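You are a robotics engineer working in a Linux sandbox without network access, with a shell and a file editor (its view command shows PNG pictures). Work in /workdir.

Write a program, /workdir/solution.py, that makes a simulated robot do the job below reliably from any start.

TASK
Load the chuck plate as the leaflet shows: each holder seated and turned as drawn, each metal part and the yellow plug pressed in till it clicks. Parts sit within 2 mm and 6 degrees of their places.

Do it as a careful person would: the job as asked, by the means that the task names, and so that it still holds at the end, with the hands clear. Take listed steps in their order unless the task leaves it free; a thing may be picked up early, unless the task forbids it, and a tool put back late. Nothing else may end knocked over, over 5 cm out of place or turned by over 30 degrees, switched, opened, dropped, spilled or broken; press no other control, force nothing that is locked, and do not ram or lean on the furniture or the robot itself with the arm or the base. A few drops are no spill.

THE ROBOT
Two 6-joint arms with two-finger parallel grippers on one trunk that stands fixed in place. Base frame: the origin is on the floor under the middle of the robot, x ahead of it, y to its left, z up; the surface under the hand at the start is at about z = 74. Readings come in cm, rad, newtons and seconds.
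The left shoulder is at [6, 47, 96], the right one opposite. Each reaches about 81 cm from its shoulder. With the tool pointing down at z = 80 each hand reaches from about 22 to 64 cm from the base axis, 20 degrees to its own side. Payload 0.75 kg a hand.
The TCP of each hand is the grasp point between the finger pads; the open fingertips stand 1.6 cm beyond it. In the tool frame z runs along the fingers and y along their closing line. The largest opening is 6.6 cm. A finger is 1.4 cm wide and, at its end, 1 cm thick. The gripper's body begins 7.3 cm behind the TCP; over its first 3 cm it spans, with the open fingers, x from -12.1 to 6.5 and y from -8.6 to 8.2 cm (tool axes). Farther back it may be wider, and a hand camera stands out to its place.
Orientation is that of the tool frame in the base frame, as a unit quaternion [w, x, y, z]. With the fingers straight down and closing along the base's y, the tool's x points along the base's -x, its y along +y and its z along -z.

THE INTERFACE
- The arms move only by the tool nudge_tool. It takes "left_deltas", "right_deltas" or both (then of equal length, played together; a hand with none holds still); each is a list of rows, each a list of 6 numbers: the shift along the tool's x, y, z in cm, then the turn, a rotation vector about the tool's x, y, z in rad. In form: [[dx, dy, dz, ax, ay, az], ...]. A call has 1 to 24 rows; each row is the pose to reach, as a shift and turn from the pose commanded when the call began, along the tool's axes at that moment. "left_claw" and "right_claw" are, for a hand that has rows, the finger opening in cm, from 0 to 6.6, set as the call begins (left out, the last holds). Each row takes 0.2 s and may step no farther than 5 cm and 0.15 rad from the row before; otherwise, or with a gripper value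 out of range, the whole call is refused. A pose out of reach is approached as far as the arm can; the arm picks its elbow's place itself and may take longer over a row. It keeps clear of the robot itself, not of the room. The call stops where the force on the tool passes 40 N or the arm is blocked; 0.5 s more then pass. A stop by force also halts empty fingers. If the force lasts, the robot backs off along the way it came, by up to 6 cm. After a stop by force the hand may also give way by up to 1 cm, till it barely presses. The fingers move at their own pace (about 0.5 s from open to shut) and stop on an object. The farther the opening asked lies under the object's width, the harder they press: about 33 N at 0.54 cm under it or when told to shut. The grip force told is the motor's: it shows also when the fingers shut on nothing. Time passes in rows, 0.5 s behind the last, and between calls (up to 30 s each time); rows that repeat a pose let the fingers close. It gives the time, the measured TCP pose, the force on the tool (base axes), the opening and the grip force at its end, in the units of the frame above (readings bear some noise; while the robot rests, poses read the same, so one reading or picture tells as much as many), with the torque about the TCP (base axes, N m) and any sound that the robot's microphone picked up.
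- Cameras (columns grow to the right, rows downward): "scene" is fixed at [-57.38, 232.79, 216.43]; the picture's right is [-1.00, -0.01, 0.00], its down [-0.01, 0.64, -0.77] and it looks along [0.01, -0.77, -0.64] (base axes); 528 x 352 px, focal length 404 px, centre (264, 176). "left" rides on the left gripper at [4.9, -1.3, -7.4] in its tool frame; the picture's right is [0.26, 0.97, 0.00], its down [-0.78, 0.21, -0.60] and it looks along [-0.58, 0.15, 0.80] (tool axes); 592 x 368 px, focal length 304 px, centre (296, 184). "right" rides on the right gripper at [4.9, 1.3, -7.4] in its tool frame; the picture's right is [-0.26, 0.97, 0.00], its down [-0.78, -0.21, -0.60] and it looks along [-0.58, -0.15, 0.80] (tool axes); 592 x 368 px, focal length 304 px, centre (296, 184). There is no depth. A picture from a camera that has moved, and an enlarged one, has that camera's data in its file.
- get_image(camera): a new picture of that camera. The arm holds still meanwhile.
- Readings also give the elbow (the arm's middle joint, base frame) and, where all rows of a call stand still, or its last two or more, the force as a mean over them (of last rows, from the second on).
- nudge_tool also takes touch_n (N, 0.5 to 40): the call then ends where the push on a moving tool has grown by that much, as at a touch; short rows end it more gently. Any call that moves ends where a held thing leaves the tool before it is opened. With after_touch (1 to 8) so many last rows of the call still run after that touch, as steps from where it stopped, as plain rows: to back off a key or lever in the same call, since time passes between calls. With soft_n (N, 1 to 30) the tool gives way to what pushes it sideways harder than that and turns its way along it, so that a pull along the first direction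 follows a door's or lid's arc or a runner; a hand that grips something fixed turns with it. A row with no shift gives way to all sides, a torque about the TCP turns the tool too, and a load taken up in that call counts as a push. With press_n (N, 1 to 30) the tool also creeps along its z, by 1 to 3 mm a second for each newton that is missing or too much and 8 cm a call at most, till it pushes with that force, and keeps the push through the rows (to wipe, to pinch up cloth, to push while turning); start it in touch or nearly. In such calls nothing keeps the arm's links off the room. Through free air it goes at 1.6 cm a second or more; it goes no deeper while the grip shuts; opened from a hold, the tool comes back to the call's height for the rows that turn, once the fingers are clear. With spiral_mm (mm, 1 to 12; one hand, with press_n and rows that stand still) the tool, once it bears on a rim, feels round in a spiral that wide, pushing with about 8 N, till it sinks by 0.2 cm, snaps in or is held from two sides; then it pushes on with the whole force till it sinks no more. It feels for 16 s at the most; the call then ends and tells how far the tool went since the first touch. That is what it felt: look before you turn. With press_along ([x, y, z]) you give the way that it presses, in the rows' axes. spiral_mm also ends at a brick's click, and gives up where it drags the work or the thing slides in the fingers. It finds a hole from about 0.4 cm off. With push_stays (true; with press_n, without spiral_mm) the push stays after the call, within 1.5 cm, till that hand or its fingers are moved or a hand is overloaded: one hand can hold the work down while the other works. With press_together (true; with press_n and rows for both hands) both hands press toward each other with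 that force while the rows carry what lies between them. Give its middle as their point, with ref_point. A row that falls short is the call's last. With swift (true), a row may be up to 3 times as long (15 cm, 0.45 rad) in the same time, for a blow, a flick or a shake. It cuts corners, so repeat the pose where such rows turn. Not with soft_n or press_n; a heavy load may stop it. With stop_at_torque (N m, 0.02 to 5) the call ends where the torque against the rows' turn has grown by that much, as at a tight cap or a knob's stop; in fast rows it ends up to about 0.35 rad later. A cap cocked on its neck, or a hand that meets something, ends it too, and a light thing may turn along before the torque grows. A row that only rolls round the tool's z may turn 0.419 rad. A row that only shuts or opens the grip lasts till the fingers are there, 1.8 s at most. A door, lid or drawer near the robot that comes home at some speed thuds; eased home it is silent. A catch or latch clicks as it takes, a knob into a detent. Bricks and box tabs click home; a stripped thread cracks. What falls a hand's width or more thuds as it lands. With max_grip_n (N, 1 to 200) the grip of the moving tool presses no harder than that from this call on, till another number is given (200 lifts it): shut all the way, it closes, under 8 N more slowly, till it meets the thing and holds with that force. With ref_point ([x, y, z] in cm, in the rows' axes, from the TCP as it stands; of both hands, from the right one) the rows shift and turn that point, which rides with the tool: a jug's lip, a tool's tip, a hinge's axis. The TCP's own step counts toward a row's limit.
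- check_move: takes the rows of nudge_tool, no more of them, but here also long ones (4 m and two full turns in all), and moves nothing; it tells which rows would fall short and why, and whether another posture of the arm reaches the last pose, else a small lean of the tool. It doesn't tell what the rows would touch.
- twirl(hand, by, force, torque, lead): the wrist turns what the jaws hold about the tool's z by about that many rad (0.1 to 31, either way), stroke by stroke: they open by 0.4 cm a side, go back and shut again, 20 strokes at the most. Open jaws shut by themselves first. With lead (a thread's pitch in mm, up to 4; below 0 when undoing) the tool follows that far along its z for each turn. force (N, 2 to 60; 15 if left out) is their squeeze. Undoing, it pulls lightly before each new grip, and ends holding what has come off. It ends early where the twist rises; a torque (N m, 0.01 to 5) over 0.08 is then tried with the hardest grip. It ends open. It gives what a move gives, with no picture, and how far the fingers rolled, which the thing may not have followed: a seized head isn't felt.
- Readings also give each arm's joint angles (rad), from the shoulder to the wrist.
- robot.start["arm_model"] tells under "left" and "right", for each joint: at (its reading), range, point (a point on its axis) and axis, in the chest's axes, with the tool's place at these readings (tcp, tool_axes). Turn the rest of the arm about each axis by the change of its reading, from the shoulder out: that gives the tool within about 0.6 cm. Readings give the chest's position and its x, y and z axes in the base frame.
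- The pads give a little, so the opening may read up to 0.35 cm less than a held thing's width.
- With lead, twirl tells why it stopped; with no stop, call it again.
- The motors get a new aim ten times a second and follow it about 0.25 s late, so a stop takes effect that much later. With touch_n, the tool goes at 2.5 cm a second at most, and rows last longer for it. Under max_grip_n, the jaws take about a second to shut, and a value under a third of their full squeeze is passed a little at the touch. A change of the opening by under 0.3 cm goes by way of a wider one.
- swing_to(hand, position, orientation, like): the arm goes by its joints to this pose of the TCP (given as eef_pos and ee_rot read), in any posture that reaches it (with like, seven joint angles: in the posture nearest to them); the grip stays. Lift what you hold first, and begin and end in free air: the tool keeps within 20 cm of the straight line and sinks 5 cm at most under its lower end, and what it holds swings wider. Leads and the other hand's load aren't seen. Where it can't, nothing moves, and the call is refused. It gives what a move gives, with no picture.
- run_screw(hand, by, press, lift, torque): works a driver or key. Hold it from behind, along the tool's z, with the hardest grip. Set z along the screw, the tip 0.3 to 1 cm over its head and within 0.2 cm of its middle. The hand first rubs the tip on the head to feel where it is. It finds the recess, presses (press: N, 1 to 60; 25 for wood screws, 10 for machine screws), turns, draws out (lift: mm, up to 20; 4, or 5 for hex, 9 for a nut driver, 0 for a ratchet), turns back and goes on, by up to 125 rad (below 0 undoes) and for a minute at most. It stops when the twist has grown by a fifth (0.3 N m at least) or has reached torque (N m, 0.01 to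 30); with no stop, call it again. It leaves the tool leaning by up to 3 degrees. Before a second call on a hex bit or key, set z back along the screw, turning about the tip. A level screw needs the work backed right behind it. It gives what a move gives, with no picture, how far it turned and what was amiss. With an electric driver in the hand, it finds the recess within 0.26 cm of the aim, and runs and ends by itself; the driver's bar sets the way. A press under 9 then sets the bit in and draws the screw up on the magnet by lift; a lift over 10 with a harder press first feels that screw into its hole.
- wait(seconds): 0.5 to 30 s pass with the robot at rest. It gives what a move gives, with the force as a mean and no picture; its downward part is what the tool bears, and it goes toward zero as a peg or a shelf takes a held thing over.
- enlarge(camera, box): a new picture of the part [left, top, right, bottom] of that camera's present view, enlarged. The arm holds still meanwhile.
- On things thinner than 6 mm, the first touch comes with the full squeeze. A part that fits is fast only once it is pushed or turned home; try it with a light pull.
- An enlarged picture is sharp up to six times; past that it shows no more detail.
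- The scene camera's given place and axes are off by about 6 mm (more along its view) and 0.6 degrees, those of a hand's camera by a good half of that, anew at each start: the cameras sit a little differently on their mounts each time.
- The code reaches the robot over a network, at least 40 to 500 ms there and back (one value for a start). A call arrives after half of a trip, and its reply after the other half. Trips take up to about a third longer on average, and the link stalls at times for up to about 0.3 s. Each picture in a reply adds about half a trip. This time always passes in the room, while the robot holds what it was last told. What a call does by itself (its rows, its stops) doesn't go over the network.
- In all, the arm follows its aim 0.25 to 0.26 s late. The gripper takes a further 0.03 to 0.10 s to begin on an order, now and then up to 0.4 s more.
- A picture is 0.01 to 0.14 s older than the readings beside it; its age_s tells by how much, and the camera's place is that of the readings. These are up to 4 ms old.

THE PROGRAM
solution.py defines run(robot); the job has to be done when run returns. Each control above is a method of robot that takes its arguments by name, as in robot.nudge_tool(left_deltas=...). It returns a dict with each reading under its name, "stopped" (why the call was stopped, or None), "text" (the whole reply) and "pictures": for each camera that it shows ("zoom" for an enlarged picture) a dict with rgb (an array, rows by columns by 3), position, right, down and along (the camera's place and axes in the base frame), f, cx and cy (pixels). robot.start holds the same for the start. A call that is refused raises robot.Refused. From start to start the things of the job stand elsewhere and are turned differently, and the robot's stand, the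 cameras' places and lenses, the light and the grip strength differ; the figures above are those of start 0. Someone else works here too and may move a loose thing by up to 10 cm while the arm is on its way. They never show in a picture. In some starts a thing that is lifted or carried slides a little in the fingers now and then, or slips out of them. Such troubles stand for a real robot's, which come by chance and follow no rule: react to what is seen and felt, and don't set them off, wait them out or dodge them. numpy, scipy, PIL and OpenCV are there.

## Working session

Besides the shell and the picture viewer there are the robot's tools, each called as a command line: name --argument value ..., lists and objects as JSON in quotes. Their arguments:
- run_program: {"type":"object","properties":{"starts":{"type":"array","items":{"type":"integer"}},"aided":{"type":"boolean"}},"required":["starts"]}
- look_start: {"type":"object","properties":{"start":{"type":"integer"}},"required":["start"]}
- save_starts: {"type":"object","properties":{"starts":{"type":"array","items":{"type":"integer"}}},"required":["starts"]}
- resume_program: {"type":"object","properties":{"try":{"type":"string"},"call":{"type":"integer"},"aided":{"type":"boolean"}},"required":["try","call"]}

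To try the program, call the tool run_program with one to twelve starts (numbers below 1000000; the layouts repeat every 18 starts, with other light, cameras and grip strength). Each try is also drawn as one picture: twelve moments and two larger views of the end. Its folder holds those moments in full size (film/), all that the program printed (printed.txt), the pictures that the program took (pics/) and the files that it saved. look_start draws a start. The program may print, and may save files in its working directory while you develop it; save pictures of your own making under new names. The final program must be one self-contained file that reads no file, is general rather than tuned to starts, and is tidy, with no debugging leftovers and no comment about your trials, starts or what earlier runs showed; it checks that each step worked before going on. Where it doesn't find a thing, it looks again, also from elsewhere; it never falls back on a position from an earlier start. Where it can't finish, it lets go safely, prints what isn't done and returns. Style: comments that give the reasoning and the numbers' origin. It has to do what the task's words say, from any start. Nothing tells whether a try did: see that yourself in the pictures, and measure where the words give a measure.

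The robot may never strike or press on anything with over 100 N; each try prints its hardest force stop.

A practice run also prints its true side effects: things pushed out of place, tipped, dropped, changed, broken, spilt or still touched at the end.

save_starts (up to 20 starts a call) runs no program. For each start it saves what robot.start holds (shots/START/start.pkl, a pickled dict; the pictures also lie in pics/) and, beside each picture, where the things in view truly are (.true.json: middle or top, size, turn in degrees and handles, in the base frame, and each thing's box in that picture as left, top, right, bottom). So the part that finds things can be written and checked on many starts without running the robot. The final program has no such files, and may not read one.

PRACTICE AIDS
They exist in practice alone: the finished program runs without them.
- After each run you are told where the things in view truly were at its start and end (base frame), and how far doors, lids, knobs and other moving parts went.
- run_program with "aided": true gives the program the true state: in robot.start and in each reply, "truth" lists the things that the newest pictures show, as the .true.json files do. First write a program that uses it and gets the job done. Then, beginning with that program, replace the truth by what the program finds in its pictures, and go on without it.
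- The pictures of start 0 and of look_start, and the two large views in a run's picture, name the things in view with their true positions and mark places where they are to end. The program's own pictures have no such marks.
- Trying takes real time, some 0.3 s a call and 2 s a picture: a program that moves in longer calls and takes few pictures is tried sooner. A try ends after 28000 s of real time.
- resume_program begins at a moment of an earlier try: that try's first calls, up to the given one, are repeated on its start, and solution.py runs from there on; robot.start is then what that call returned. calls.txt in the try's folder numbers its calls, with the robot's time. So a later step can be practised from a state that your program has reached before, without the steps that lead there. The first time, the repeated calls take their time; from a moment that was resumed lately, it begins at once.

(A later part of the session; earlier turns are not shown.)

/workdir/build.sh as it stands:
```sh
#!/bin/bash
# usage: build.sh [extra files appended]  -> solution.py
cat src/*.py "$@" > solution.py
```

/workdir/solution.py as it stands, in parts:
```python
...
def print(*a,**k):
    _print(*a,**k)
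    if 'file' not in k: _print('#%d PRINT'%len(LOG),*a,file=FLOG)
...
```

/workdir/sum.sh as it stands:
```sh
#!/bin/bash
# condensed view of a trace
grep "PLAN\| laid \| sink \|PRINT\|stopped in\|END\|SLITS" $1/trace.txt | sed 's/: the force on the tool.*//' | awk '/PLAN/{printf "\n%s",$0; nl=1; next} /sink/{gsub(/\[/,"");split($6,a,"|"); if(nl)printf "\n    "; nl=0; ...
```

```bash
cd /workdir && cat src/e_search.py; ./sum.sh runs/051_start150 | tail -60
```

```text
# ----------------------------------------------------------------------------------------------
# Searching for things in shots whose cameras are tied to the board.
# ----------------------------------------------------------------------------------------------

TABLE = Solids([box(200, 200, (TABLE_Z - 30, TABLE_Z))])
HALF_TURN = pose(axes=about(EZ, np.pi))     # every loose thing looks and fits the same after this

# The ways to rest on a flat face: upright, upside down, and on either side.
RESTING = np.vstack([yaws(180), yaws(180) @ about(EX, np.pi),
                     yaws() @ about(EY, np.pi / 2), yaws() @ about(EX, np.pi / 2)])
# All other ways, as when a thing leans on another.
LEANING = np.vstack([yaws(360, 20) @ about(EY, tilt * DEG) @ spin for tilt in (20, 40, 60, 80, 105)
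                     for spin in yaws(180, 22.5)])


def difference(A, B):
    """The distance and the angle between two poses of a loose thing."""
    steps = step_between(A, np.array([B, B @ HALF_TURN]))
    return norm(steps[0, :3]), norm(steps[:, 3:]).min()


def gaps(points, obstacles, within=3.0):
    """The least distance of each set of points from the obstacles, which are solids with poses."""
    columns = np.ascontiguousarray(points.reshape(-1, 3).T, np.float32)
    least = np.full(columns.shape[1], within, np.float32)
    for solids, T in obstacles:
        bounds, back = carry(T, solids.bounds), inverse(T).astype(np.float32)
        some = inside(columns, bounds.min(0) - within, bounds.max(0) + within)
        if len(some):
            local = back[:3, :3] @ columns[:, some] + back[:3, 3:]
            least[some] = np.minimum(least[some], solids.gaps(local, within))
    return least.reshape(points.shape[:-1]).min(-1)


class Search:
    """Looks among those edges in the shots that the known bodies do not account for."""

    def __init__(self, shots, known):
        self.shots, self.known, self.screens, self.maps = shots, known, screens_of(known), {}

    def know(self, body):
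        self.known = self.known + [body]
        self.screens = screens_of(self.known)
        for key in self.maps:
            self.erase([body], *key)

    def edge_map(self, shot, tolerance):
        if (shot, tolerance) not in self.maps:
            self.maps[shot, tolerance] = shot.edge_map(tolerance)
            self.erase(self.known, shot, tolerance)
        return self.maps[shot, tolerance]

    def erase(self, bodies, shot, tolerance):
        """Makes the bodies' own edges count for nothing in one of the maps."""
        whole, layers = shot.pictures[0], self.maps[shot, tolerance]
        taken = np.zeros(layers.shape, np.uint8)
        for body in bodies:
            T, some = inverse(shot.pose) @ body.pose, shot.edges(body, self.screens)
            seen = carry(T, body.shape.points[some])
            tangents = body.shape.tangents[some] @ T[:3, :3].T
            layer = direction_of(across_edges(seen, tangents))
            for share, beside in itertools.product((-1 / 3, 0, 1 / 3), (-1, 0, 1)):
                pixels = whole.project(seen + share * body.shape.lengths[some, None] * tangents)
                column, row = np.clip(pixels.round().astype(int), 0, whole.size - 1).T
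                taken[(layer + beside) % DIRECTIONS, row, column] = 1
        reach = cv2.getStructuringElement(cv2.MORPH_ELLIPSE, (2 * tolerance + 3,) * 2)
        taken = np.array([cv2.dilate(layer, reach) for layer in taken], bool)
        layers[taken] = np.minimum(layers[taken], 0)

    def ground(self, places):
        """The points on the table, or on what is known to stand on it, below the places."""
        places = places * [1, 1, 0] + TABLE_Z * EZ
        above = places.mean(0) + 2000 * EZ
        return places + np.outer(1 - first_met(above, places, self.screens, 0), 2000 * EZ)

    def sweep(self, shape, turns, places, count, tile=8.0):
        """Tries the shape in each turn on each place; yields the best poses, spot by spot."""
        rises = -(shape.corners @ turns[:, 2].T).min(0)
        merits = np.zeros((len(turns), len(places)), np.float32)
        tiles = np.floor(places[:, :2] / tile) @ [1000, 1]
        for shot in self.shots:
            covered = (shot.covers(places + 2 * EZ, self.screens)
                       | shot.covers(places + 8 * EZ, self.screens, -20))
            for number in np.unique(tiles[covered]):
                some = covered & (tiles == number)
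                middle = places[some].mean(0)
                eyes = (shot.pose[:3, 3] - middle - 3 * EZ) @ turns
                picked, lengths = shape.sketch(eyes, 40)
                points = carry(pose(middle + np.outer(rises, EZ), turns), shape.points[picked])
                merits[:, some] += lengths[:, None] * shot.evidence(
                    self.edge_map(shot, 5), points, shape.tangents[picked] @ turns.swapaxes(1, 2),
                    places[some] - middle).sum(1)
        for _ in range(count):
            near = np.nonzero(norm((places - places[merits.max(0).argmax()])[:, :2]) < 2.5)[0]
            rivals = []
            for k in np.argsort(-merits[:, near].max(1))[:40]:
                guess = pose(places[near[merits[k, near].argmax()]] + rises[k] * EZ, turns[k])
                if len(rivals) < 4 and all(difference(guess, T)[1] > 35 * DEG for T in rivals):
                    rivals.append(guess)
            merits[:, near] = -np.inf
            yield rivals

    def merit(self, shape, near):
        """A function that rates poses close to `near`."""
        views = []
        for shot in self.shots:
            [some], [length] = shape.sketch(carry(inverse(near), shot.pose[None, :3, 3]), 60)
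            some = some[shot.covers(carry(near, shape.points[some]), self.screens)]
            if len(some) > 6:
                views.append((shot, shape.points[some], shape.tangents[some], length))
        # The mean over all edges in sight, but a few cm of them cannot make it high.
        total = 20 + sum(length * len(points) for _, points, _, length in views)
        return lambda poses, tolerance: sum((length / total * shot.evidence(
            self.edge_map(shot, tolerance), carry(poses, points),
            tangents @ poses[:, :3, :3].swapaxes(1, 2), np.zeros((1, 3))).sum((1, 2))
            for shot, points, tangents, length in views), np.zeros(len(poses)))

    def refine(self, shape, guess, spread):
        """A body at the best pose near the guess, with its merit."""
        body = Body(shape, home_in(self.merit(shape, guess), guess, spread, 360))
        fit(self.shots, [body], {body: spread / 3}, self.screens, (3, 2, 2, 1.5))
        body.merit = self.merit(shape, body.pose)(body.pose[None], 2)[0]
        return body

    def colour(self, shape, at):
        """The median colour of a shape's faces over all shots."""
        colours, inner = [np.zeros((1, 3))], carry(at, 0.75 * shape.points[::4])
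        for shot in self.shots:
            whole, seen = shot.pictures[0], inner[shot.covers(inner, self.screens)]
            column, row = whole.project(carry(inverse(shot.pose), seen)).round().astype(int).T
            colours.append(whole.rgb[row, column])
        return np.median(np.vstack(colours), axis=0)

    def gap(self, kind, at):
        """How far a thing floats over its footing.  The board's solids lack their bores."""
        points = carry(at, kind.skin)[:, None]
        each = gaps(points, self.screens + [(TABLE, pose())])
        return np.where(norm((points - BORES)[..., :2]).min(1) > 1.2, each, each.clip(0)).min()

    def best_of(self, kind, guesses):
        """The thing that the guesses lead to, if its edges, colour and footing all agree."""
        shape, flat, loose = kind.shape, doubt([0.5, 0.5, 0.1], [1, 1, 8]), doubt(0.4, 7)
        bodies = [self.refine(shape, guess, flat if np.abs(guess[2, :3]).max() > 0.999 else loose)
                  for guess in guesses
                  if self.gap(kind, guess) > -2 and kind.coloured(self.colour(shape, guess))]
        if not bodies or max(body.merit for body in bodies) < 0.12:
            return None
        # A holder looks much the same a quarter turn on, and a part upside down.
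        twin = about(EZ, np.pi / 2) if kind is HOLDER else about(EX, np.pi)
        for axes, spread in ((np.eye(3), loose), (twin, loose / 9), (np.eye(3), loose)):
            best = max(bodies, key=lambda body: body.merit)
            bodies.append(self.refine(shape, best.pose @ pose(axes=axes), spread))
        best = max(bodies, key=lambda body: body.merit)
        best.kind = kind
        # True matches have a merit of 0.24 or more and about 0.75 of their edges found.
        if (best.merit > 0.2 and best.found > max(0.62 * best.seen, 30)
                and abs(self.gap(kind, best.pose)) < 0.6
                and kind.coloured(self.colour(shape, best.pose))):
            return best

    def busy_spots(self, places, count):
        """The places above which most edges are left unexplained."""
        points, total, views = places + 4 * EZ, 0, 1
        for shot in self.shots:
            whole = shot.pictures[0]
            busy = cv2.blur((self.edge_map(shot, 2) > 0.35 * MAP_UNIT).mean(0), (25, 25)).clip(0)
            pixels = whole.project(carry(inverse(shot.pose), points)).round().astype(int)
            column, row = np.clip(pixels, 0, whole.size - 1).T
            covered = shot.covers(points, self.screens)
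            total, views = total + covered * np.sqrt(busy[row, column]), views + covered
        merits = total / views * (gaps(points[:, None], self.screens) > 2)
        for _ in range(count):
            spot = places[merits.argmax()]
            merits[norm((places - spot)[:, :2]) < 5] = -1
            yield spot

    def sockets(self, kind):
        """Yields the likeliest pose in a bore or a holder, where a sweep would pass it over."""
        if kind in SEATS:
            groups = [pose(bore + SEATS[kind] * EZ, yaws(180)) for bore in BORES]
        else:
            groups = [in_holder(kind, body.pose[None])
                      for body in self.known if body.kind is HOLDER]
        rated = [(merit, T) for poses in groups
                 for merit, T in zip(self.merit(kind.shape, poses[0])(poses, 3), poses)]
        yield [T for merit, T in sorted(rated, key=lambda pair: -pair[0])[:1] if merit > 0.15]

    def things(self, wanted, places):
        """Finds what it can of the wanted things, a list of kinds: at rest, then leaning."""
        wanted, found = list(wanted), []

        def gather(guess):
            for kind in sorted(set(wanted), key=KINDS.index):
                for guesses in guess(kind):
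                    body = self.best_of(kind, guesses)
                    if body:
                        self.know(body)
                        found.append(body)
                        wanted.remove(kind)
                    if kind not in wanted:
                        break

        gather(lambda kind: self.sweep(kind.shape, RESTING, self.ground(places), 10))
        for _ in range(len(wanted)):
            gather(self.sockets)
        steps, turns = np.arange(-3, 3.1), np.vstack([RESTING, LEANING])
        for x, y, _ in self.busy_spots(self.ground(places), 8) if wanted else ():
            # The lowest corner of a leaning thing may be anywhere below the tops nearby.
            top = self.ground(grid(x + 2 * steps, y + 2 * steps, [0]))[:, 2].max()
            near = grid(x + steps, y + steps, np.arange(TABLE_Z, top + 0.6, 1.2))
            gather(lambda kind: self.sweep(kind.shape, turns, near, 1))
        return found

    def leaflet(self, shape):
        """The leaflet's stand behind the board, or None."""
        places = grid(np.arange(22, 50.0), np.arange(-30, 31.0), [TABLE_Z])
        guesses = self.sweep(shape, about(EZ, np.arange(-40, 41, 2) * DEG), places, 3)
        best = max((self.refine(shape, rivals[0], doubt([0.7, 0.7, 0.05], [0.3, 0.3, 1.5]))
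                    for rivals in guesses), key=lambda body: body.merit)
        return best if best.found > max(0.5 * best.seen, 50) else None


def slit_faces(at):
    """Points on the slit block's two broad faces: (face, half, across, along)."""
    points = grid([1, -1], [1, -1], np.arange(-1.8, 1.9, 0.12), np.arange(0.3, 4.8, 0.1))
    points = np.c_[points[:, 0] * (PART_X + 0.05), points[:, 2], points[:, 1] * points[:, 3]]
    return carry(at, points).reshape(2, 2, 31, -1, 3)


def slit_marks(shot, at, screens):
    """How strongly the upper and the lower half of the block show stripes at the slits' pitch."""
    face = slit_faces(at)[int(carry(inverse(at), shot.pose[:3, 3])[0] < 0)]
    if not shot.covers(face.reshape(-1, 3), screens).all():
        return np.zeros(2)
    seen = carry(inverse(shot.pose), face.reshape(62, -1, 3))
    largest = [each for each in shot.pictures if each.holds(each.project(seen)).all()][-1]
    pixels = largest.project(seen).astype(np.float32)
    values = cv2.remap(largest.tone(), pixels, None, cv2.INTER_LINEAR)
    # Differences along the block take out its shading, and the window its ends.
    slopes = np.diff(values.reshape(2, 31, -1, 3).mean((1, 3)))
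    wave = np.exp(2j * np.pi * 0.1 / SLIT_PITCH * np.arange(slopes.shape[1]))
    return np.abs(slopes @ (wave * np.hanning(len(wave)))) ** 2


#70 PLAN lder 5.5 [l5.6 20>20 b0.90>0.74 e1.08>1.45@1,14]
   #81 PRINT DROP holder [ 9.6 -2.1 12.7] [0.01 0.   1.  ]
   #83 PRINT the holder slipped out of the fingers
   #83 PRINT the holder has not reached its place
#94 PLAN lder 5.1 [l5.0 10>10 b0.93>0.64 e0.88>1.84@1,14]
    0:4.6 0:4.1 0:3.5 0:3.1 0:2.6 0:2.2 0:1.6 0:1.1 0:0.5 0:0.0 0:0.0 4:0.0 8:0.0 
#127 PLAN lder 48.8 [l1.6 DRAG[ 0.   0.  -2.6] 31>31 b0.82>0.72 e0.69>1.32@28,20L; l5.6 30>30 b0.98>0.61 e0.93>1.87@-3,25L; l5.6 30>60 b0.46>0.74 e2.46>1.83@16,22U; l5.0 20>20 b0.79>0.93 e1.50>0.96@1,-14]
#141 PLAN lder 29.0 [l5.6 33>30 b0.97>0.61 e1.00>1.87@-3,25L; l5.6 30>60 b0.46>0.74 e2.46>1.83@16,22U; l5.0 20>20 b0.79>0.93 e1.50>0.96@1,-14]
   #168 laid 0.07
#172 PLAN lder 13.8 [l5.6 30>60 b0.45>0.74 e2.47>1.83@16,22U; l5.0 20>20 b0.79>0.93 e1.50>0.96@1,-14]
    0:4.7 0:4.2 0:3.9 0:3.5 0:3.2 0:2.8 0:2.4 0:1.9 0:1.4 0:1.0 0:0.5 0:0.1 0:0.1 4:0.0 8:0.0 
#208 PLAN lder 5.1 [l5.0 20>20 b0.79>0.93 e1.50>0.96@1,-14]
    0:4.4 0:3.5 0:3.0 0:2.5 0:2.0 0:1.3 0:0.7 0:0.1 0:0.1 4:0.1 8:0.1 
#239 PLAN comb 16.1 [r2.5 0>0 b0.72>0.82 e1.92>1.67@-6,-23U; l4.9 40>40 b1.12>0.78 e1.10>1.86@1,4]
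    0:0.2 0:0.0 0:0.0 4:0.0 8:0.0 
#269 PLAN lock 19.0 [r2.5 20>20 b0.81>0.95 e1.47>0.89@9,-14U; l2.5 50>50 b0.98>0.58 e0.97>2.03@1,14]
   #277 PRINT DROP slit block [  8.9 -25.    6.3] [0. 0. 1.]
#282 PLAN lock 18.6 [r2.5 HELD[-0.  -0.3  2.9] 20>21 b0.80>0.95 e1.39>0.88@9,-14U; l2.5 50>50 b0.98>0.58 e0.97>2.03@1,14]
    0:0.1 0:0.1 4:0.1 8:0.1 
#298 PLAN comb 10.8 [l4.9 40>40 b1.12>0.78 e1.11>1.86@1,4]
   #311 PRINT DROP brass comb [ -4.5 -22.4  16.6] [-0.05 -0.12  0.99]
   #313 PRINT the brass comb slipped out of the fingers
   #313 PRINT the brass comb has not reached its place
#328 PLAN comb 13.6 [l4.9 40>40 b1.12>0.78 e1.01>1.86@1,4]
   #343   TEXT stopped in row 5 (left hand)
    0:2.7 0:2.4 0:1.9 0:1.4 0:0.9 0:0.4 0:0.2 0:0.2 4:0.1 
#368 PLAN lock 10.3 [l2.5 50>50 b0.97>0.58 e0.99>2.03@1,14]
    0:2.8 0:2.4 0:2.0 0:1.6 0:1.2 0:0.8 0:0.4 0:0.1 0:0.1 4:0.0 
#401 PLAN unch 5.8 [r4.9 30>30 b0.92>0.95 e1.54>1.34@1,-14]
   #412 PRINT DROP dovetail punch [  3.3 -21.3  20. ] [0.21 0.14 0.97]
   #414 PRINT the dovetail punch slipped out of the fingers
   #414 PRINT the dovetail punch has not reached its place
#424 PLAN unch 24.1 [r4.9 DRAG[-0.6  0.  -1.8] 22>22 b0.80>0.80 e0.80>0.73@16,-19L; r4.9 40>50 b1.05>0.92 e1.33>1.52@1,-14]
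#438 PLAN unch 12.1 [r4.9 40>50 b1.05>0.92 e1.29>1.52@1,-14]
    0:2.7 0:2.2 0:1.6 0:1.1 0:0.8 0:0.4 0:0.2 0:0.2 4:0.1 8:0.1 
#473 PLAN plug 11.6 [r2.2 40>40 b0.71>0.79 e1.37>0.90@1,-4]
   #490 PRINT DROP plug [ 0.8 -4.4 10.1] [-0.  0.  1.]
   #492 PRINT the plug slipped out of the fingers
   #492 PRINT the plug has not reached its place
#506 PLAN plug 14.5 [l2.2 30>30 b0.80>0.56 e0.92>1.85@6,25U; l2.2 0>0 b0.57>0.73 e1.77>1.07@1,-4]
   #510 PRINT things have moved near the plug
#510 PLAN plug 15.8 [l2.2 28>40 b0.82>0.65 e0.77>1.57@1,-4]
#518 PLAN plug 11.4 [l2.2 HELD[-0.1 -0.1  1.3] 29>46 b0.81>0.65 e0.78>1.58@1,-4]
    0:1.9 0:1.5 0:1.0 0:0.9 3:1.0 3:1.0 3:1.0 3:1.0 0:1.1 3:1.1 3:1.1 3:1.1 3:1.1 
   #546 PRINT the plug has slid in the fingers
#546 PLAN plug 6.8 [l2.2 HELD[ 0.7 -0.3  2.8] 49>42 b0.64>0.65 e1.60>1.56@1,-4]
   #548 PRINT the plug has slid in the fingers
#548 PLAN plug 5.8 [l2.2 HELD[ 1.  -0.4  4. ] 42>38 b0.63>0.65 e1.54>1.50@1,-4]
    0:1.7 0:1.1 0:0.3 0:-0.1 0:-0.2 4:-0.2 8:-0.4 8:-0.4 12:-0.6 12:-0.7 16:-1.3 16:-1.4 20:-1.7 20:-1.8 24:-1.9 28:-1.9 0:0.3 4:0.2 8:0.2 12:0.1 16:0.1 20:0.0 24:-0.0 28:-0.1 
   #585 PRINT the plug is not where it was
#598 PLAN plug 32.5 [l3.0 MK[0.  0.  0.1] 47>59 b0.66>0.53 e1.55>2.04@6,25U; l2.2 0>0 b0.57>0.73 e1.77>1.07@1,-4]
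#609 PLAN plug 28.4 [l3.0 HELD[ 0.  -0.   0.2] 48>37 b0.64>0.50 e1.54>2.10@3,25L; l2.2 42>60 b0.53>0.58 e1.97>1.81@6,25U; l2.2 0>0 b0.57>0.73 e1.77>1.07@1,-4]
   #626 laid -0.15
#630 PLAN plug 18.9 [l2.2 36>70 b0.53>0.59 e1.96>1.76@6,25U; l2.2 0>0 b0.57>0.73 e1.77>1.07@1,-4]
    0:0.2 0:0.0 0:0.0 4:0.0 8:0.0 
#654 PLAN plug 6.8 [l2.2 3>0 b0.57>0.73 e1.75>1.07@1,-4]
    0:1.8 0:1.4 0:0.8 0:0.5 0:0.1 
   #689 PRINT The chuck plate is loaded.
   #689 END cpu 450 MB 503
```

```bash
cd /workdir && ./build.sh && cmp solution.py tmp/final_C.py && python -m pyflakes solution.py 2>&1 | head; python - <<'E'
import ast,re,collections
s=open('/workdir/solution.py').read(); t=ast.parse(s)
names=collections.Counter(re.findall(r'[A-Za-z_]\w*',s))
defs=[n.name for n in ast.walk(t) if isinstance(n,(ast.FunctionDef,ast.ClassDef))]
print('unused defs',[d for d in defs if names[d]<2])
asg=[x.id for n in t.body if isinstance(n,ast.Assign) for tg in n.targets for x in ast.walk(tg) if isinstance(x,ast.Name)]
print('unused consts',[d for d in asg if names[d]<2])
print(len(s.splitlines()),'lines', max(map(len,s.splitlines())))
E
grep -n -i -E "trial|start [0-9]|earlier run|practice|debug|truth|open\(|pickle|imwrite|TODO" solution.py; tail -c 200 solution.py | od -c | tail -3
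```

```text
python3.13: No module named pyflakes
unused defs []
unused consts []
2462 lines 100
0000260   y   :  \n                                   j   o   b   .   f
0000300   i   n   i   s   h   (   )  \n
0000310
```

run_program --starts '[151,152,153,154,155,156]'

```text
start 151: the program ran to its end; ended at 679 s after 303 calls; force stops 0; side effects: none; picture: runs/052_start151/film.png
truly, at the start (base frame, cm): sprung holder middle [49.2, 25.9, 79.0], turned 125.0 degrees; sprung holder middle [60.6, 12.4, 79.0], turned -13.0 degrees; sprung holder middle [59.9, 1.4, 76.8], turned 139.0 degrees; slit block middle [52.6, -19.3, 80.1], turned 32.0 degrees; brass comb middle [43.3, -35.1, 78.3], turned -38.0 degrees; dovetail punch middle [45.3, -3.7, 78.8], turned 162.0 degrees; blanking plug middle [30.2, -36.2, 77.0], turned 143.0 degrees; blue parts case middle [34.0, -56.0, 74.8], turned -8.0 degrees; red parts case middle [48.0, -55.5, 74.8], turned 7.0 degrees; chuck plate middle [35.7, -5.0, 77.9], turned -90.0 degrees; chuck kit board middle [42.0, -7.0, 76.9], turned -90.0 degrees; brown mailer left inner wall middle [38.1, -67.6, 74.1], turned to 0.0 degrees (shut 90.0, open 0.0)
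truly, at the end (base frame, cm): sprung holder middle [36.5, 8.5, 80.8], turned -180.0 degrees; sprung holder middle [36.5, -0.5, 80.8], turned -90.0 degrees; sprung holder middle [36.5, -18.5, 80.8], turned 0.0 degrees; slit block middle [36.5, 8.5, 88.5], turned 0.0 degrees; brass comb middle [36.5, -0.5, 86.7], turned -90.0 degrees; dovetail punch middle [36.5, -18.5, 87.2], turned 0.0 degrees; blanking plug middle [36.5, -9.5, 80.4], turned 13.0 degrees; blue parts case middle [34.0, -56.0, 74.8], turned -8.0 degrees; red parts case middle [48.0, -55.5, 74.8], turned 7.0 degrees; brown mailer left inner wall middle [38.1, -67.6, 74.1], turned to 0.0 degrees (shut 90.0, open 0.0); brown mailer left wall top middle [38.1, -70.8, 74.1], turned to 0.0 degrees (shut 90.0, open 0.0); brown mailer left outer wall middle [38.1, -74.0, 74.1], turned to -0.0 degrees (shut 90.0, open 0.0); brown mailer left front ear middle [30.1, -75.0, 74.1], turned to -0.0 degrees (shut 90.0, open 0.0)
truly, parts that move: brown mailer left inner wall turns from 90 (shut) to 0 (open) degrees: 0 at the start, 0 to 0 on the way, 0 at the end; brown mailer left wall top turns from 90 (shut) to 0 (open) degrees: 0 at the start, 0 to 0 on the way, 0 at the end; brown mailer left outer wall turns from 90 (shut) to 0 (open) degrees: -0 at the start, -0 to -0 on the way, -0 at the end; brown mailer left front ear turns from 90 (shut) to 0 (open) degrees: -0 at the start, -0 to -0 on the way, -0 at the end; brown mailer left back ear turns from 90 (shut) to 0 (open) degrees: 0 at the start, 0 to 0 on the way, 0 at the end; brown mailer left lid wing turns from 90 (shut) to 0 (open) degrees: 0 at the start, 0 to 0 on the way, 0 at the end
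The chuck plate is loaded.

start 152: the program ran to its end; ended at 908 s after 399 calls; force stops 0; side effects: none; picture: runs/052_start152/film.png
truly, at the start (base frame, cm): sprung holder middle [55.6, 24.4, 79.0], turned 41.0 degrees; sprung holder middle [45.5, -1.0, 80.0], turned 177.0 degrees; sprung holder middle [58.7, -4.1, 79.0], turned 176.0 degrees; slit block middle [40.1, -40.7, 79.1], turned 151.0 degrees; brass comb middle [46.1, -9.4, 78.3], turned 85.0 degrees; dovetail punch middle [48.1, -35.7, 78.8], turned 23.0 degrees; blanking plug middle [60.7, -21.1, 76.0], turned -101.0 degrees; chuck plate middle [35.7, -5.0, 77.9], turned -90.0 degrees; chuck kit board middle [42.0, -7.0, 76.9], turned -90.0 degrees; chuck plate leaflet middle [77.7, -18.3, 87.3], turned -98.0 degrees
truly, at the end (base frame, cm): sprung holder middle [36.5, 8.5, 80.8], turned 0.0 degrees; sprung holder middle [36.5, -18.5, 80.8], turned 180.0 degrees; sprung holder middle [36.5, -0.5, 80.8], turned 90.0 degrees; slit block middle [36.5, 8.5, 88.5], turned 180.0 degrees; brass comb middle [36.5, -0.5, 86.7], turned 90.0 degrees; dovetail punch middle [36.5, -18.5, 87.2], turned 180.0 degrees; blanking plug middle [36.5, -9.5, 80.4], turned 108.0 degrees; blue parts case middle [34.0, -56.0, 74.8], turned -8.0 degrees; red parts case middle [48.0, -55.5, 74.8], turned 7.0 degrees; brown mailer left inner wall middle [38.1, -67.6, 74.1], turned to 0.0 degrees (shut 90.0, open 0.0); brown mailer left wall top middle [38.1, -70.7, 74.1], turned to 0.0 degrees (shut 90.0, open 0.0); brown mailer left outer wall middle [38.1, -74.0, 74.1], turned to -0.0 degrees (shut 90.0, open 0.0); brown mailer left front ear middle [30.1, -75.0, 74.1], turned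 to -0.0 degrees (shut 90.0, open 0.0)
truly, parts that move: brown mailer left inner wall turns from 90 (shut) to 0 (open) degrees: 0 at the start, 0 to 0 on the way, 0 at the end; brown mailer left wall top turns from 90 (shut) to 0 (open) degrees: 0 at the start, 0 to 0 on the way, 0 at the end; brown mailer left outer wall turns from 90 (shut) to 0 (open) degrees: -0 at the start, -0 to -0 on the way, -0 at the end; brown mailer left front ear turns from 90 (shut) to 0 (open) degrees: -0 at the start, -0 to -0 on the way, -0 at the end; brown mailer front wall turns from 90 (shut) to 0 (open) degrees: -0 at the start, -0 to -0 on the way, -0 at the end; brown mailer left lid wing turns from 90 (shut) to 0 (open) degrees: 0 at the start, 0 to 0 on the way, 0 at the end; brown mailer lid turns from 90 (shut) to 0 (open) degrees: -0 at the start, -0 to -0 on the way, -0 at the end; brown mailer tuck flap turns from 90 (shut) to 0 (open) degrees: -0 at the start, -0 to -0 on the way, -0 at the end
the holder has slid in the fingers
the holder slipped out of the fingers
the brass comb has slid in the fingers
the dovetail punch slipped out of the fingers
the dovetail punch has not reached its place
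The chuck plate is loaded.

start 153: the program ran to its end; ended at 912 s after 363 calls; force stops 0; side effects: none; picture: runs/052_start153/film.png
truly, at the start (base frame, cm): sprung holder middle [45.8, 15.2, 80.0], turned 91.0 degrees; sprung holder middle [59.9, 17.0, 79.0], turned -138.0 degrees; sprung holder middle [59.5, 3.2, 79.0], turned 70.0 degrees; slit block middle [66.1, -8.8, 76.4], turned -67.0 degrees; brass comb middle [44.1, -35.8, 75.3], turned 88.0 degrees; dovetail punch middle [48.4, -22.6, 78.8], turned 18.0 degrees; blanking plug middle [31.4, -22.4, 77.0], turned 48.0 degrees; chuck plate middle [35.7, 0.0, 77.9], turned -90.0 degrees; chuck kit board middle [42.0, -2.0, 76.9], turned -90.0 degrees
truly, at the end (base frame, cm): sprung holder middle [36.5, 13.5, 80.8], turned 0.0 degrees; sprung holder middle [36.5, 4.5, 80.8], turned -90.0 degrees; sprung holder middle [36.5, -13.5, 80.8], turned 0.0 degrees; slit block middle [36.5, 13.5, 88.5], turned 0.0 degrees; brass comb middle [36.5, 4.5, 86.7], turned -90.0 degrees; dovetail punch middle [36.5, -13.5, 87.2], turned 0.0 degrees; blanking plug middle [36.5, -4.5, 80.4], turned -132.0 degrees; blue parts case middle [34.0, -51.0, 74.8], turned -8.0 degrees; red parts case middle [48.0, -50.5, 74.8], turned 7.0 degrees; brown mailer left inner wall middle [38.1, -62.6, 74.1], turned to 0.0 degrees (shut 90.0, open 0.0); brown mailer left wall top middle [38.1, -65.7, 74.1], turned to 0.0 degrees (shut 90.0, open 0.0); brown mailer left front ear middle [30.1, -70.0, 74.1], turned to -0.0 degrees (shut 90.0, open 0.0); brown mailer left outer wall middle [38.1, -69.0, 74.1], turned to -0.0 degrees (shut 90.0, open 0.0); brown mailer left back ear middle [46.1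, -69.9, 74.1], turned to 0.0 degrees (shut 90.0, open 0.0)
truly, parts that move: brown mailer left inner wall turns from 90 (shut) to 0 (open) degrees: 0 at the start, 0 to 0 on the way, 0 at the end; brown mailer left wall top turns from 90 (shut) to 0 (open) degrees: 0 at the start, 0 to 0 on the way, 0 at the end; brown mailer left outer wall turns from 90 (shut) to 0 (open) degrees: -0 at the start, -0 to -0 on the way, -0 at the end; brown mailer left back ear turns from 90 (shut) to 0 (open) degrees: 0 at the start, 0 to 0 on the way, 0 at the end; brown mailer left front ear turns from 90 (shut) to 0 (open) degrees: -0 at the start, -0 to -0 on the way, -0 at the end; brown mailer left lid wing turns from 90 (shut) to 0 (open) degrees: 0 at the start, 0 to 0 on the way, 0 at the end; brown mailer back wall turns from 90 (shut) to 0 (open) degrees: -0 at the start, -0 to -0 on the way, -0 at the end
the slit block is not where it was
the brass comb has slid in the fingers
The chuck plate is loaded.

start 154: the program ran to its end; ended at 743 s after 313 calls; force stops 0; side effects: none; picture: runs/052_start154/film.png
truly, at the start (base frame, cm): sprung holder middle [58.4, 22.3, 79.0], turned 65.0 degrees; sprung holder middle [49.5, 3.9, 79.0], turned -180.0 degrees; sprung holder middle [65.2, -29.1, 79.0], turned -132.0 degrees; slit block middle [52.0, -34.7, 80.1], turned -124.0 degrees; brass comb middle [67.1, -21.5, 75.3], turned -174.0 degrees; dovetail punch middle [32.5, -40.9, 78.8], turned -58.0 degrees; blanking plug middle [38.4, -31.9, 77.0], turned 109.0 degrees; chuck plate middle [40.7, -10.0, 77.9], turned -90.0 degrees; chuck kit board middle [47.0, -12.0, 76.9], turned -90.0 degrees
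truly, at the end (base frame, cm): sprung holder middle [41.5, 3.5, 80.8], turned 0.0 degrees; sprung holder middle [41.5, -5.5, 80.8], turned -90.0 degrees; sprung holder middle [41.5, -23.5, 80.8], turned 180.0 degrees; slit block middle [41.5, 3.5, 88.5], turned 180.0 degrees; brass comb middle [41.5, -5.5, 86.7], turned -90.0 degrees; dovetail punch middle [41.5, -23.5, 87.2], turned 0.0 degrees; blanking plug middle [41.5, -14.5, 80.4], turned -6.0 degrees; blue parts case middle [39.0, -61.0, 74.8], turned -8.0 degrees; red parts case middle [53.0, -60.5, 74.8], turned 7.0 degrees; brown mailer left inner wall middle [43.1, -72.6, 74.1], turned to 0.0 degrees (shut 90.0, open 0.0)
truly, parts that move: brown mailer left inner wall turns from 90 (shut) to 0 (open) degrees: 0 at the start, 0 to 0 on the way, 0 at the end; brown mailer left wall top turns from 90 (shut) to 0 (open) degrees: 0 at the start, 0 to 0 on the way, 0 at the end; brown mailer left outer wall turns from 90 (shut) to 0 (open) degrees: -0 at the start, -0 to -0 on the way, -0 at the end; brown mailer left front ear turns from 90 (shut) to 0 (open) degrees: -0 at the start, -0 to -0 on the way, -0 at the end; brown mailer left back ear turns from 90 (shut) to 0 (open) degrees: 0 at the start, 0 to 0 on the way, 0 at the end; brown mailer left lid wing turns from 90 (shut) to 0 (open) degrees: 0 at the start, 0 to 0 on the way, 0 at the end; brown mailer front wall turns from 90 (shut) to 0 (open) degrees: -0 at the start, -0 to -0 on the way, -0 at the end; brown mailer back wall turns from 90 (shut) to 0 (open) degrees: -0 at the start, -0 to -0 on the way, -0 at the end
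The chuck plate is loaded.

start 155: the program ran to its end; ended at 829 s after 353 calls; force stops 0; side effects: none; picture: runs/052_start155/film.png
truly, at the start (base frame, cm): sprung holder middle [45.5, -5.5, 77.8], turned 170.0 degrees; sprung holder middle [59.0, -6.8, 79.0], turned 122.0 degrees; sprung holder middle [55.0, 25.0, 79.0], turned 165.0 degrees; slit block middle [45.8, -21.7, 80.1], turned -9.0 degrees; brass comb middle [61.9, -28.2, 75.3], turned -147.0 degrees; dovetail punch middle [44.1, -33.1, 78.8], turned 88.0 degrees; blanking plug middle [49.5, -10.9, 77.0], turned 103.0 degrees; chuck plate middle [35.7, -5.0, 77.9], turned -90.0 degrees; chuck kit board middle [42.0, -7.0, 76.9], turned -90.0 degrees
truly, at the end (base frame, cm): sprung holder middle [36.5, -0.5, 80.8], turned -90.0 degrees; sprung holder middle [36.5, -18.5, 80.8], turned 180.0 degrees; sprung holder middle [36.5, 8.5, 80.8], turned -180.0 degrees; slit block middle [36.5, 8.5, 88.5], turned 0.0 degrees; brass comb middle [36.5, -0.5, 86.7], turned -90.0 degrees; dovetail punch middle [36.5, -18.5, 87.2], turned 180.0 degrees; blanking plug middle [36.5, -9.5, 80.4], turned 31.0 degrees; blue parts case middle [34.0, -56.0, 74.8], turned -8.0 degrees; red parts case middle [48.0, -55.5, 74.8], turned 7.0 degrees; brown mailer left inner wall middle [38.1, -67.6, 74.1], turned to 0.0 degrees (shut 90.0, open 0.0); brown mailer left wall top middle [38.1, -70.8, 74.1], turned to 0.0 degrees (shut 90.0, open 0.0); brown mailer left outer wall middle [38.1, -74.0, 74.1], turned to -0.0 degrees (shut 90.0, open 0.0); brown mailer left front ear middle [30.1, -75.0, 74.1], turned to -0.0 degrees (shut 90.0, open 0.0)
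truly, parts that move: brown mailer left inner wall turns from 90 (shut) to 0 (open) degrees: 0 at the start, 0 to 0 on the way, 0 at the end; brown mailer left wall top turns from 90 (shut) to 0 (open) degrees: 0 at the start, 0 to 0 on the way, 0 at the end; brown mailer left outer wall turns from 90 (shut) to 0 (open) degrees: -0 at the start, -0 to -0 on the way, -0 at the end; brown mailer left front ear turns from 90 (shut) to 0 (open) degrees: -0 at the start, -0 to -0 on the way, -0 at the end; brown mailer left back ear turns from 90 (shut) to 0 (open) degrees: 0 at the start, 0 to 0 on the way, 0 at the end; brown mailer left lid wing turns from 90 (shut) to 0 (open) degrees: 0 at the start, 0 to 0 on the way, 0 at the end
the holder has slid in the fingers
the holder slipped out of the fingers
The chuck plate is loaded.

start 156: the program ran to its end; ended at 899 s after 340 calls; force stops 0; side effects: none; picture: runs/052_start156/film.png
truly, at the start (base frame, cm): sprung holder middle [54.8, 26.4, 79.0], turned 12.0 degrees; sprung holder middle [46.4, 25.0, 79.0], turned 115.0 degrees; sprung holder middle [60.4, 14.0, 79.0], turned 127.0 degrees; slit block middle [43.6, -31.1, 80.1], turned -131.0 degrees; brass comb middle [60.9, -11.5, 75.3], turned -70.0 degrees; dovetail punch middle [52.8, -26.9, 78.8], turned 79.0 degrees; blanking plug middle [34.5, -27.3, 77.0], turned -32.0 degrees; chuck plate middle [35.7, -5.0, 77.9], turned -90.0 degrees; chuck kit board middle [42.0, -7.0, 76.9], turned -90.0 degrees
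truly, at the end (base frame, cm): sprung holder middle [36.4, -0.5, 80.8], turned 90.0 degrees; sprung holder middle [36.4, 8.5, 80.8], turned 0.0 degrees; sprung holder middle [36.4, -18.5, 80.8], turned 0.0 degrees; slit block middle [36.4, 8.5, 88.5], turned -180.0 degrees; brass comb middle [36.4, -0.5, 86.7], turned 90.0 degrees; dovetail punch middle [36.4, -18.5, 87.2], turned 180.0 degrees; blanking plug middle [36.5, -9.5, 80.4], turned -159.0 degrees; blue parts case middle [34.0, -56.0, 74.8], turned -8.0 degrees; red parts case middle [48.0, -55.5, 74.8], turned 7.0 degrees; brown mailer left inner wall middle [38.1, -67.6, 74.1], turned to 0.0 degrees (shut 90.0, open 0.0); brown mailer left wall top middle [38.1, -70.8, 74.1], turned to 0.0 degrees (shut 90.0, open 0.0); brown mailer left outer wall middle [38.1, -74.0, 74.1], turned to -0.0 degrees (shut 90.0, open 0.0); brown mailer left front ear middle [30.1, -75.0, 74.1], turned to -0.0 degrees (shut 90.0, open 0.0)
truly, parts that move: brown mailer left inner wall turns from 90 (shut) to 0 (open) degrees: 0 at the start, 0 to 0 on the way, 0 at the end; brown mailer left wall top turns from 90 (shut) to 0 (open) degrees: 0 at the start, 0 to 0 on the way, 0 at the end; brown mailer left outer wall turns from 90 (shut) to 0 (open) degrees: -0 at the start, -0 to -0 on the way, -0 at the end; brown mailer left front ear turns from 90 (shut) to 0 (open) degrees: -0 at the start, -0 to -0 on the way, -0 at the end
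the right arm: stopped in row 3 (right hand): the held thing left the tool; the commanded pose is now the measured one
the brass comb has not gone home
The chuck plate is loaded.
```

```bash
cd /workdir; ls runs/052_start151 runs/052_start151/film; cat endsheet.py
```

```text
runs/052_start151:
calls.txt
film
film.png
pics
printed.txt
solution.py

runs/052_start151/film:
00_0s.png
01_35s.png
02_60s.png
03_94s.png
04_152s.png
05_191s.png
06_234s.png
07_300s.png
08_377s.png
09_474s.png
10_555s.png
11_679s.png
import sys,cv2,glob,json,numpy as np
from tools import sheet
ims=[];names=[]
for d in sys.argv[1:]:
    fs=sorted(glob.glob(d+'/pics/*_left.png')+glob.glob(d+'/pics/*_right.png'))
    for f in fs[-2:]:
        im=cv2.imread(f); im=(255*(im/255.)**0.75).astype(np.uint8); ims.append(cv2.rotate(im,cv2.ROTATE_180)); names.append(d.split('start')[-1]+' '+f.split('/')[-1][:-4])
sheet(ims,'tmp/s.png',4,0.8,names)
```

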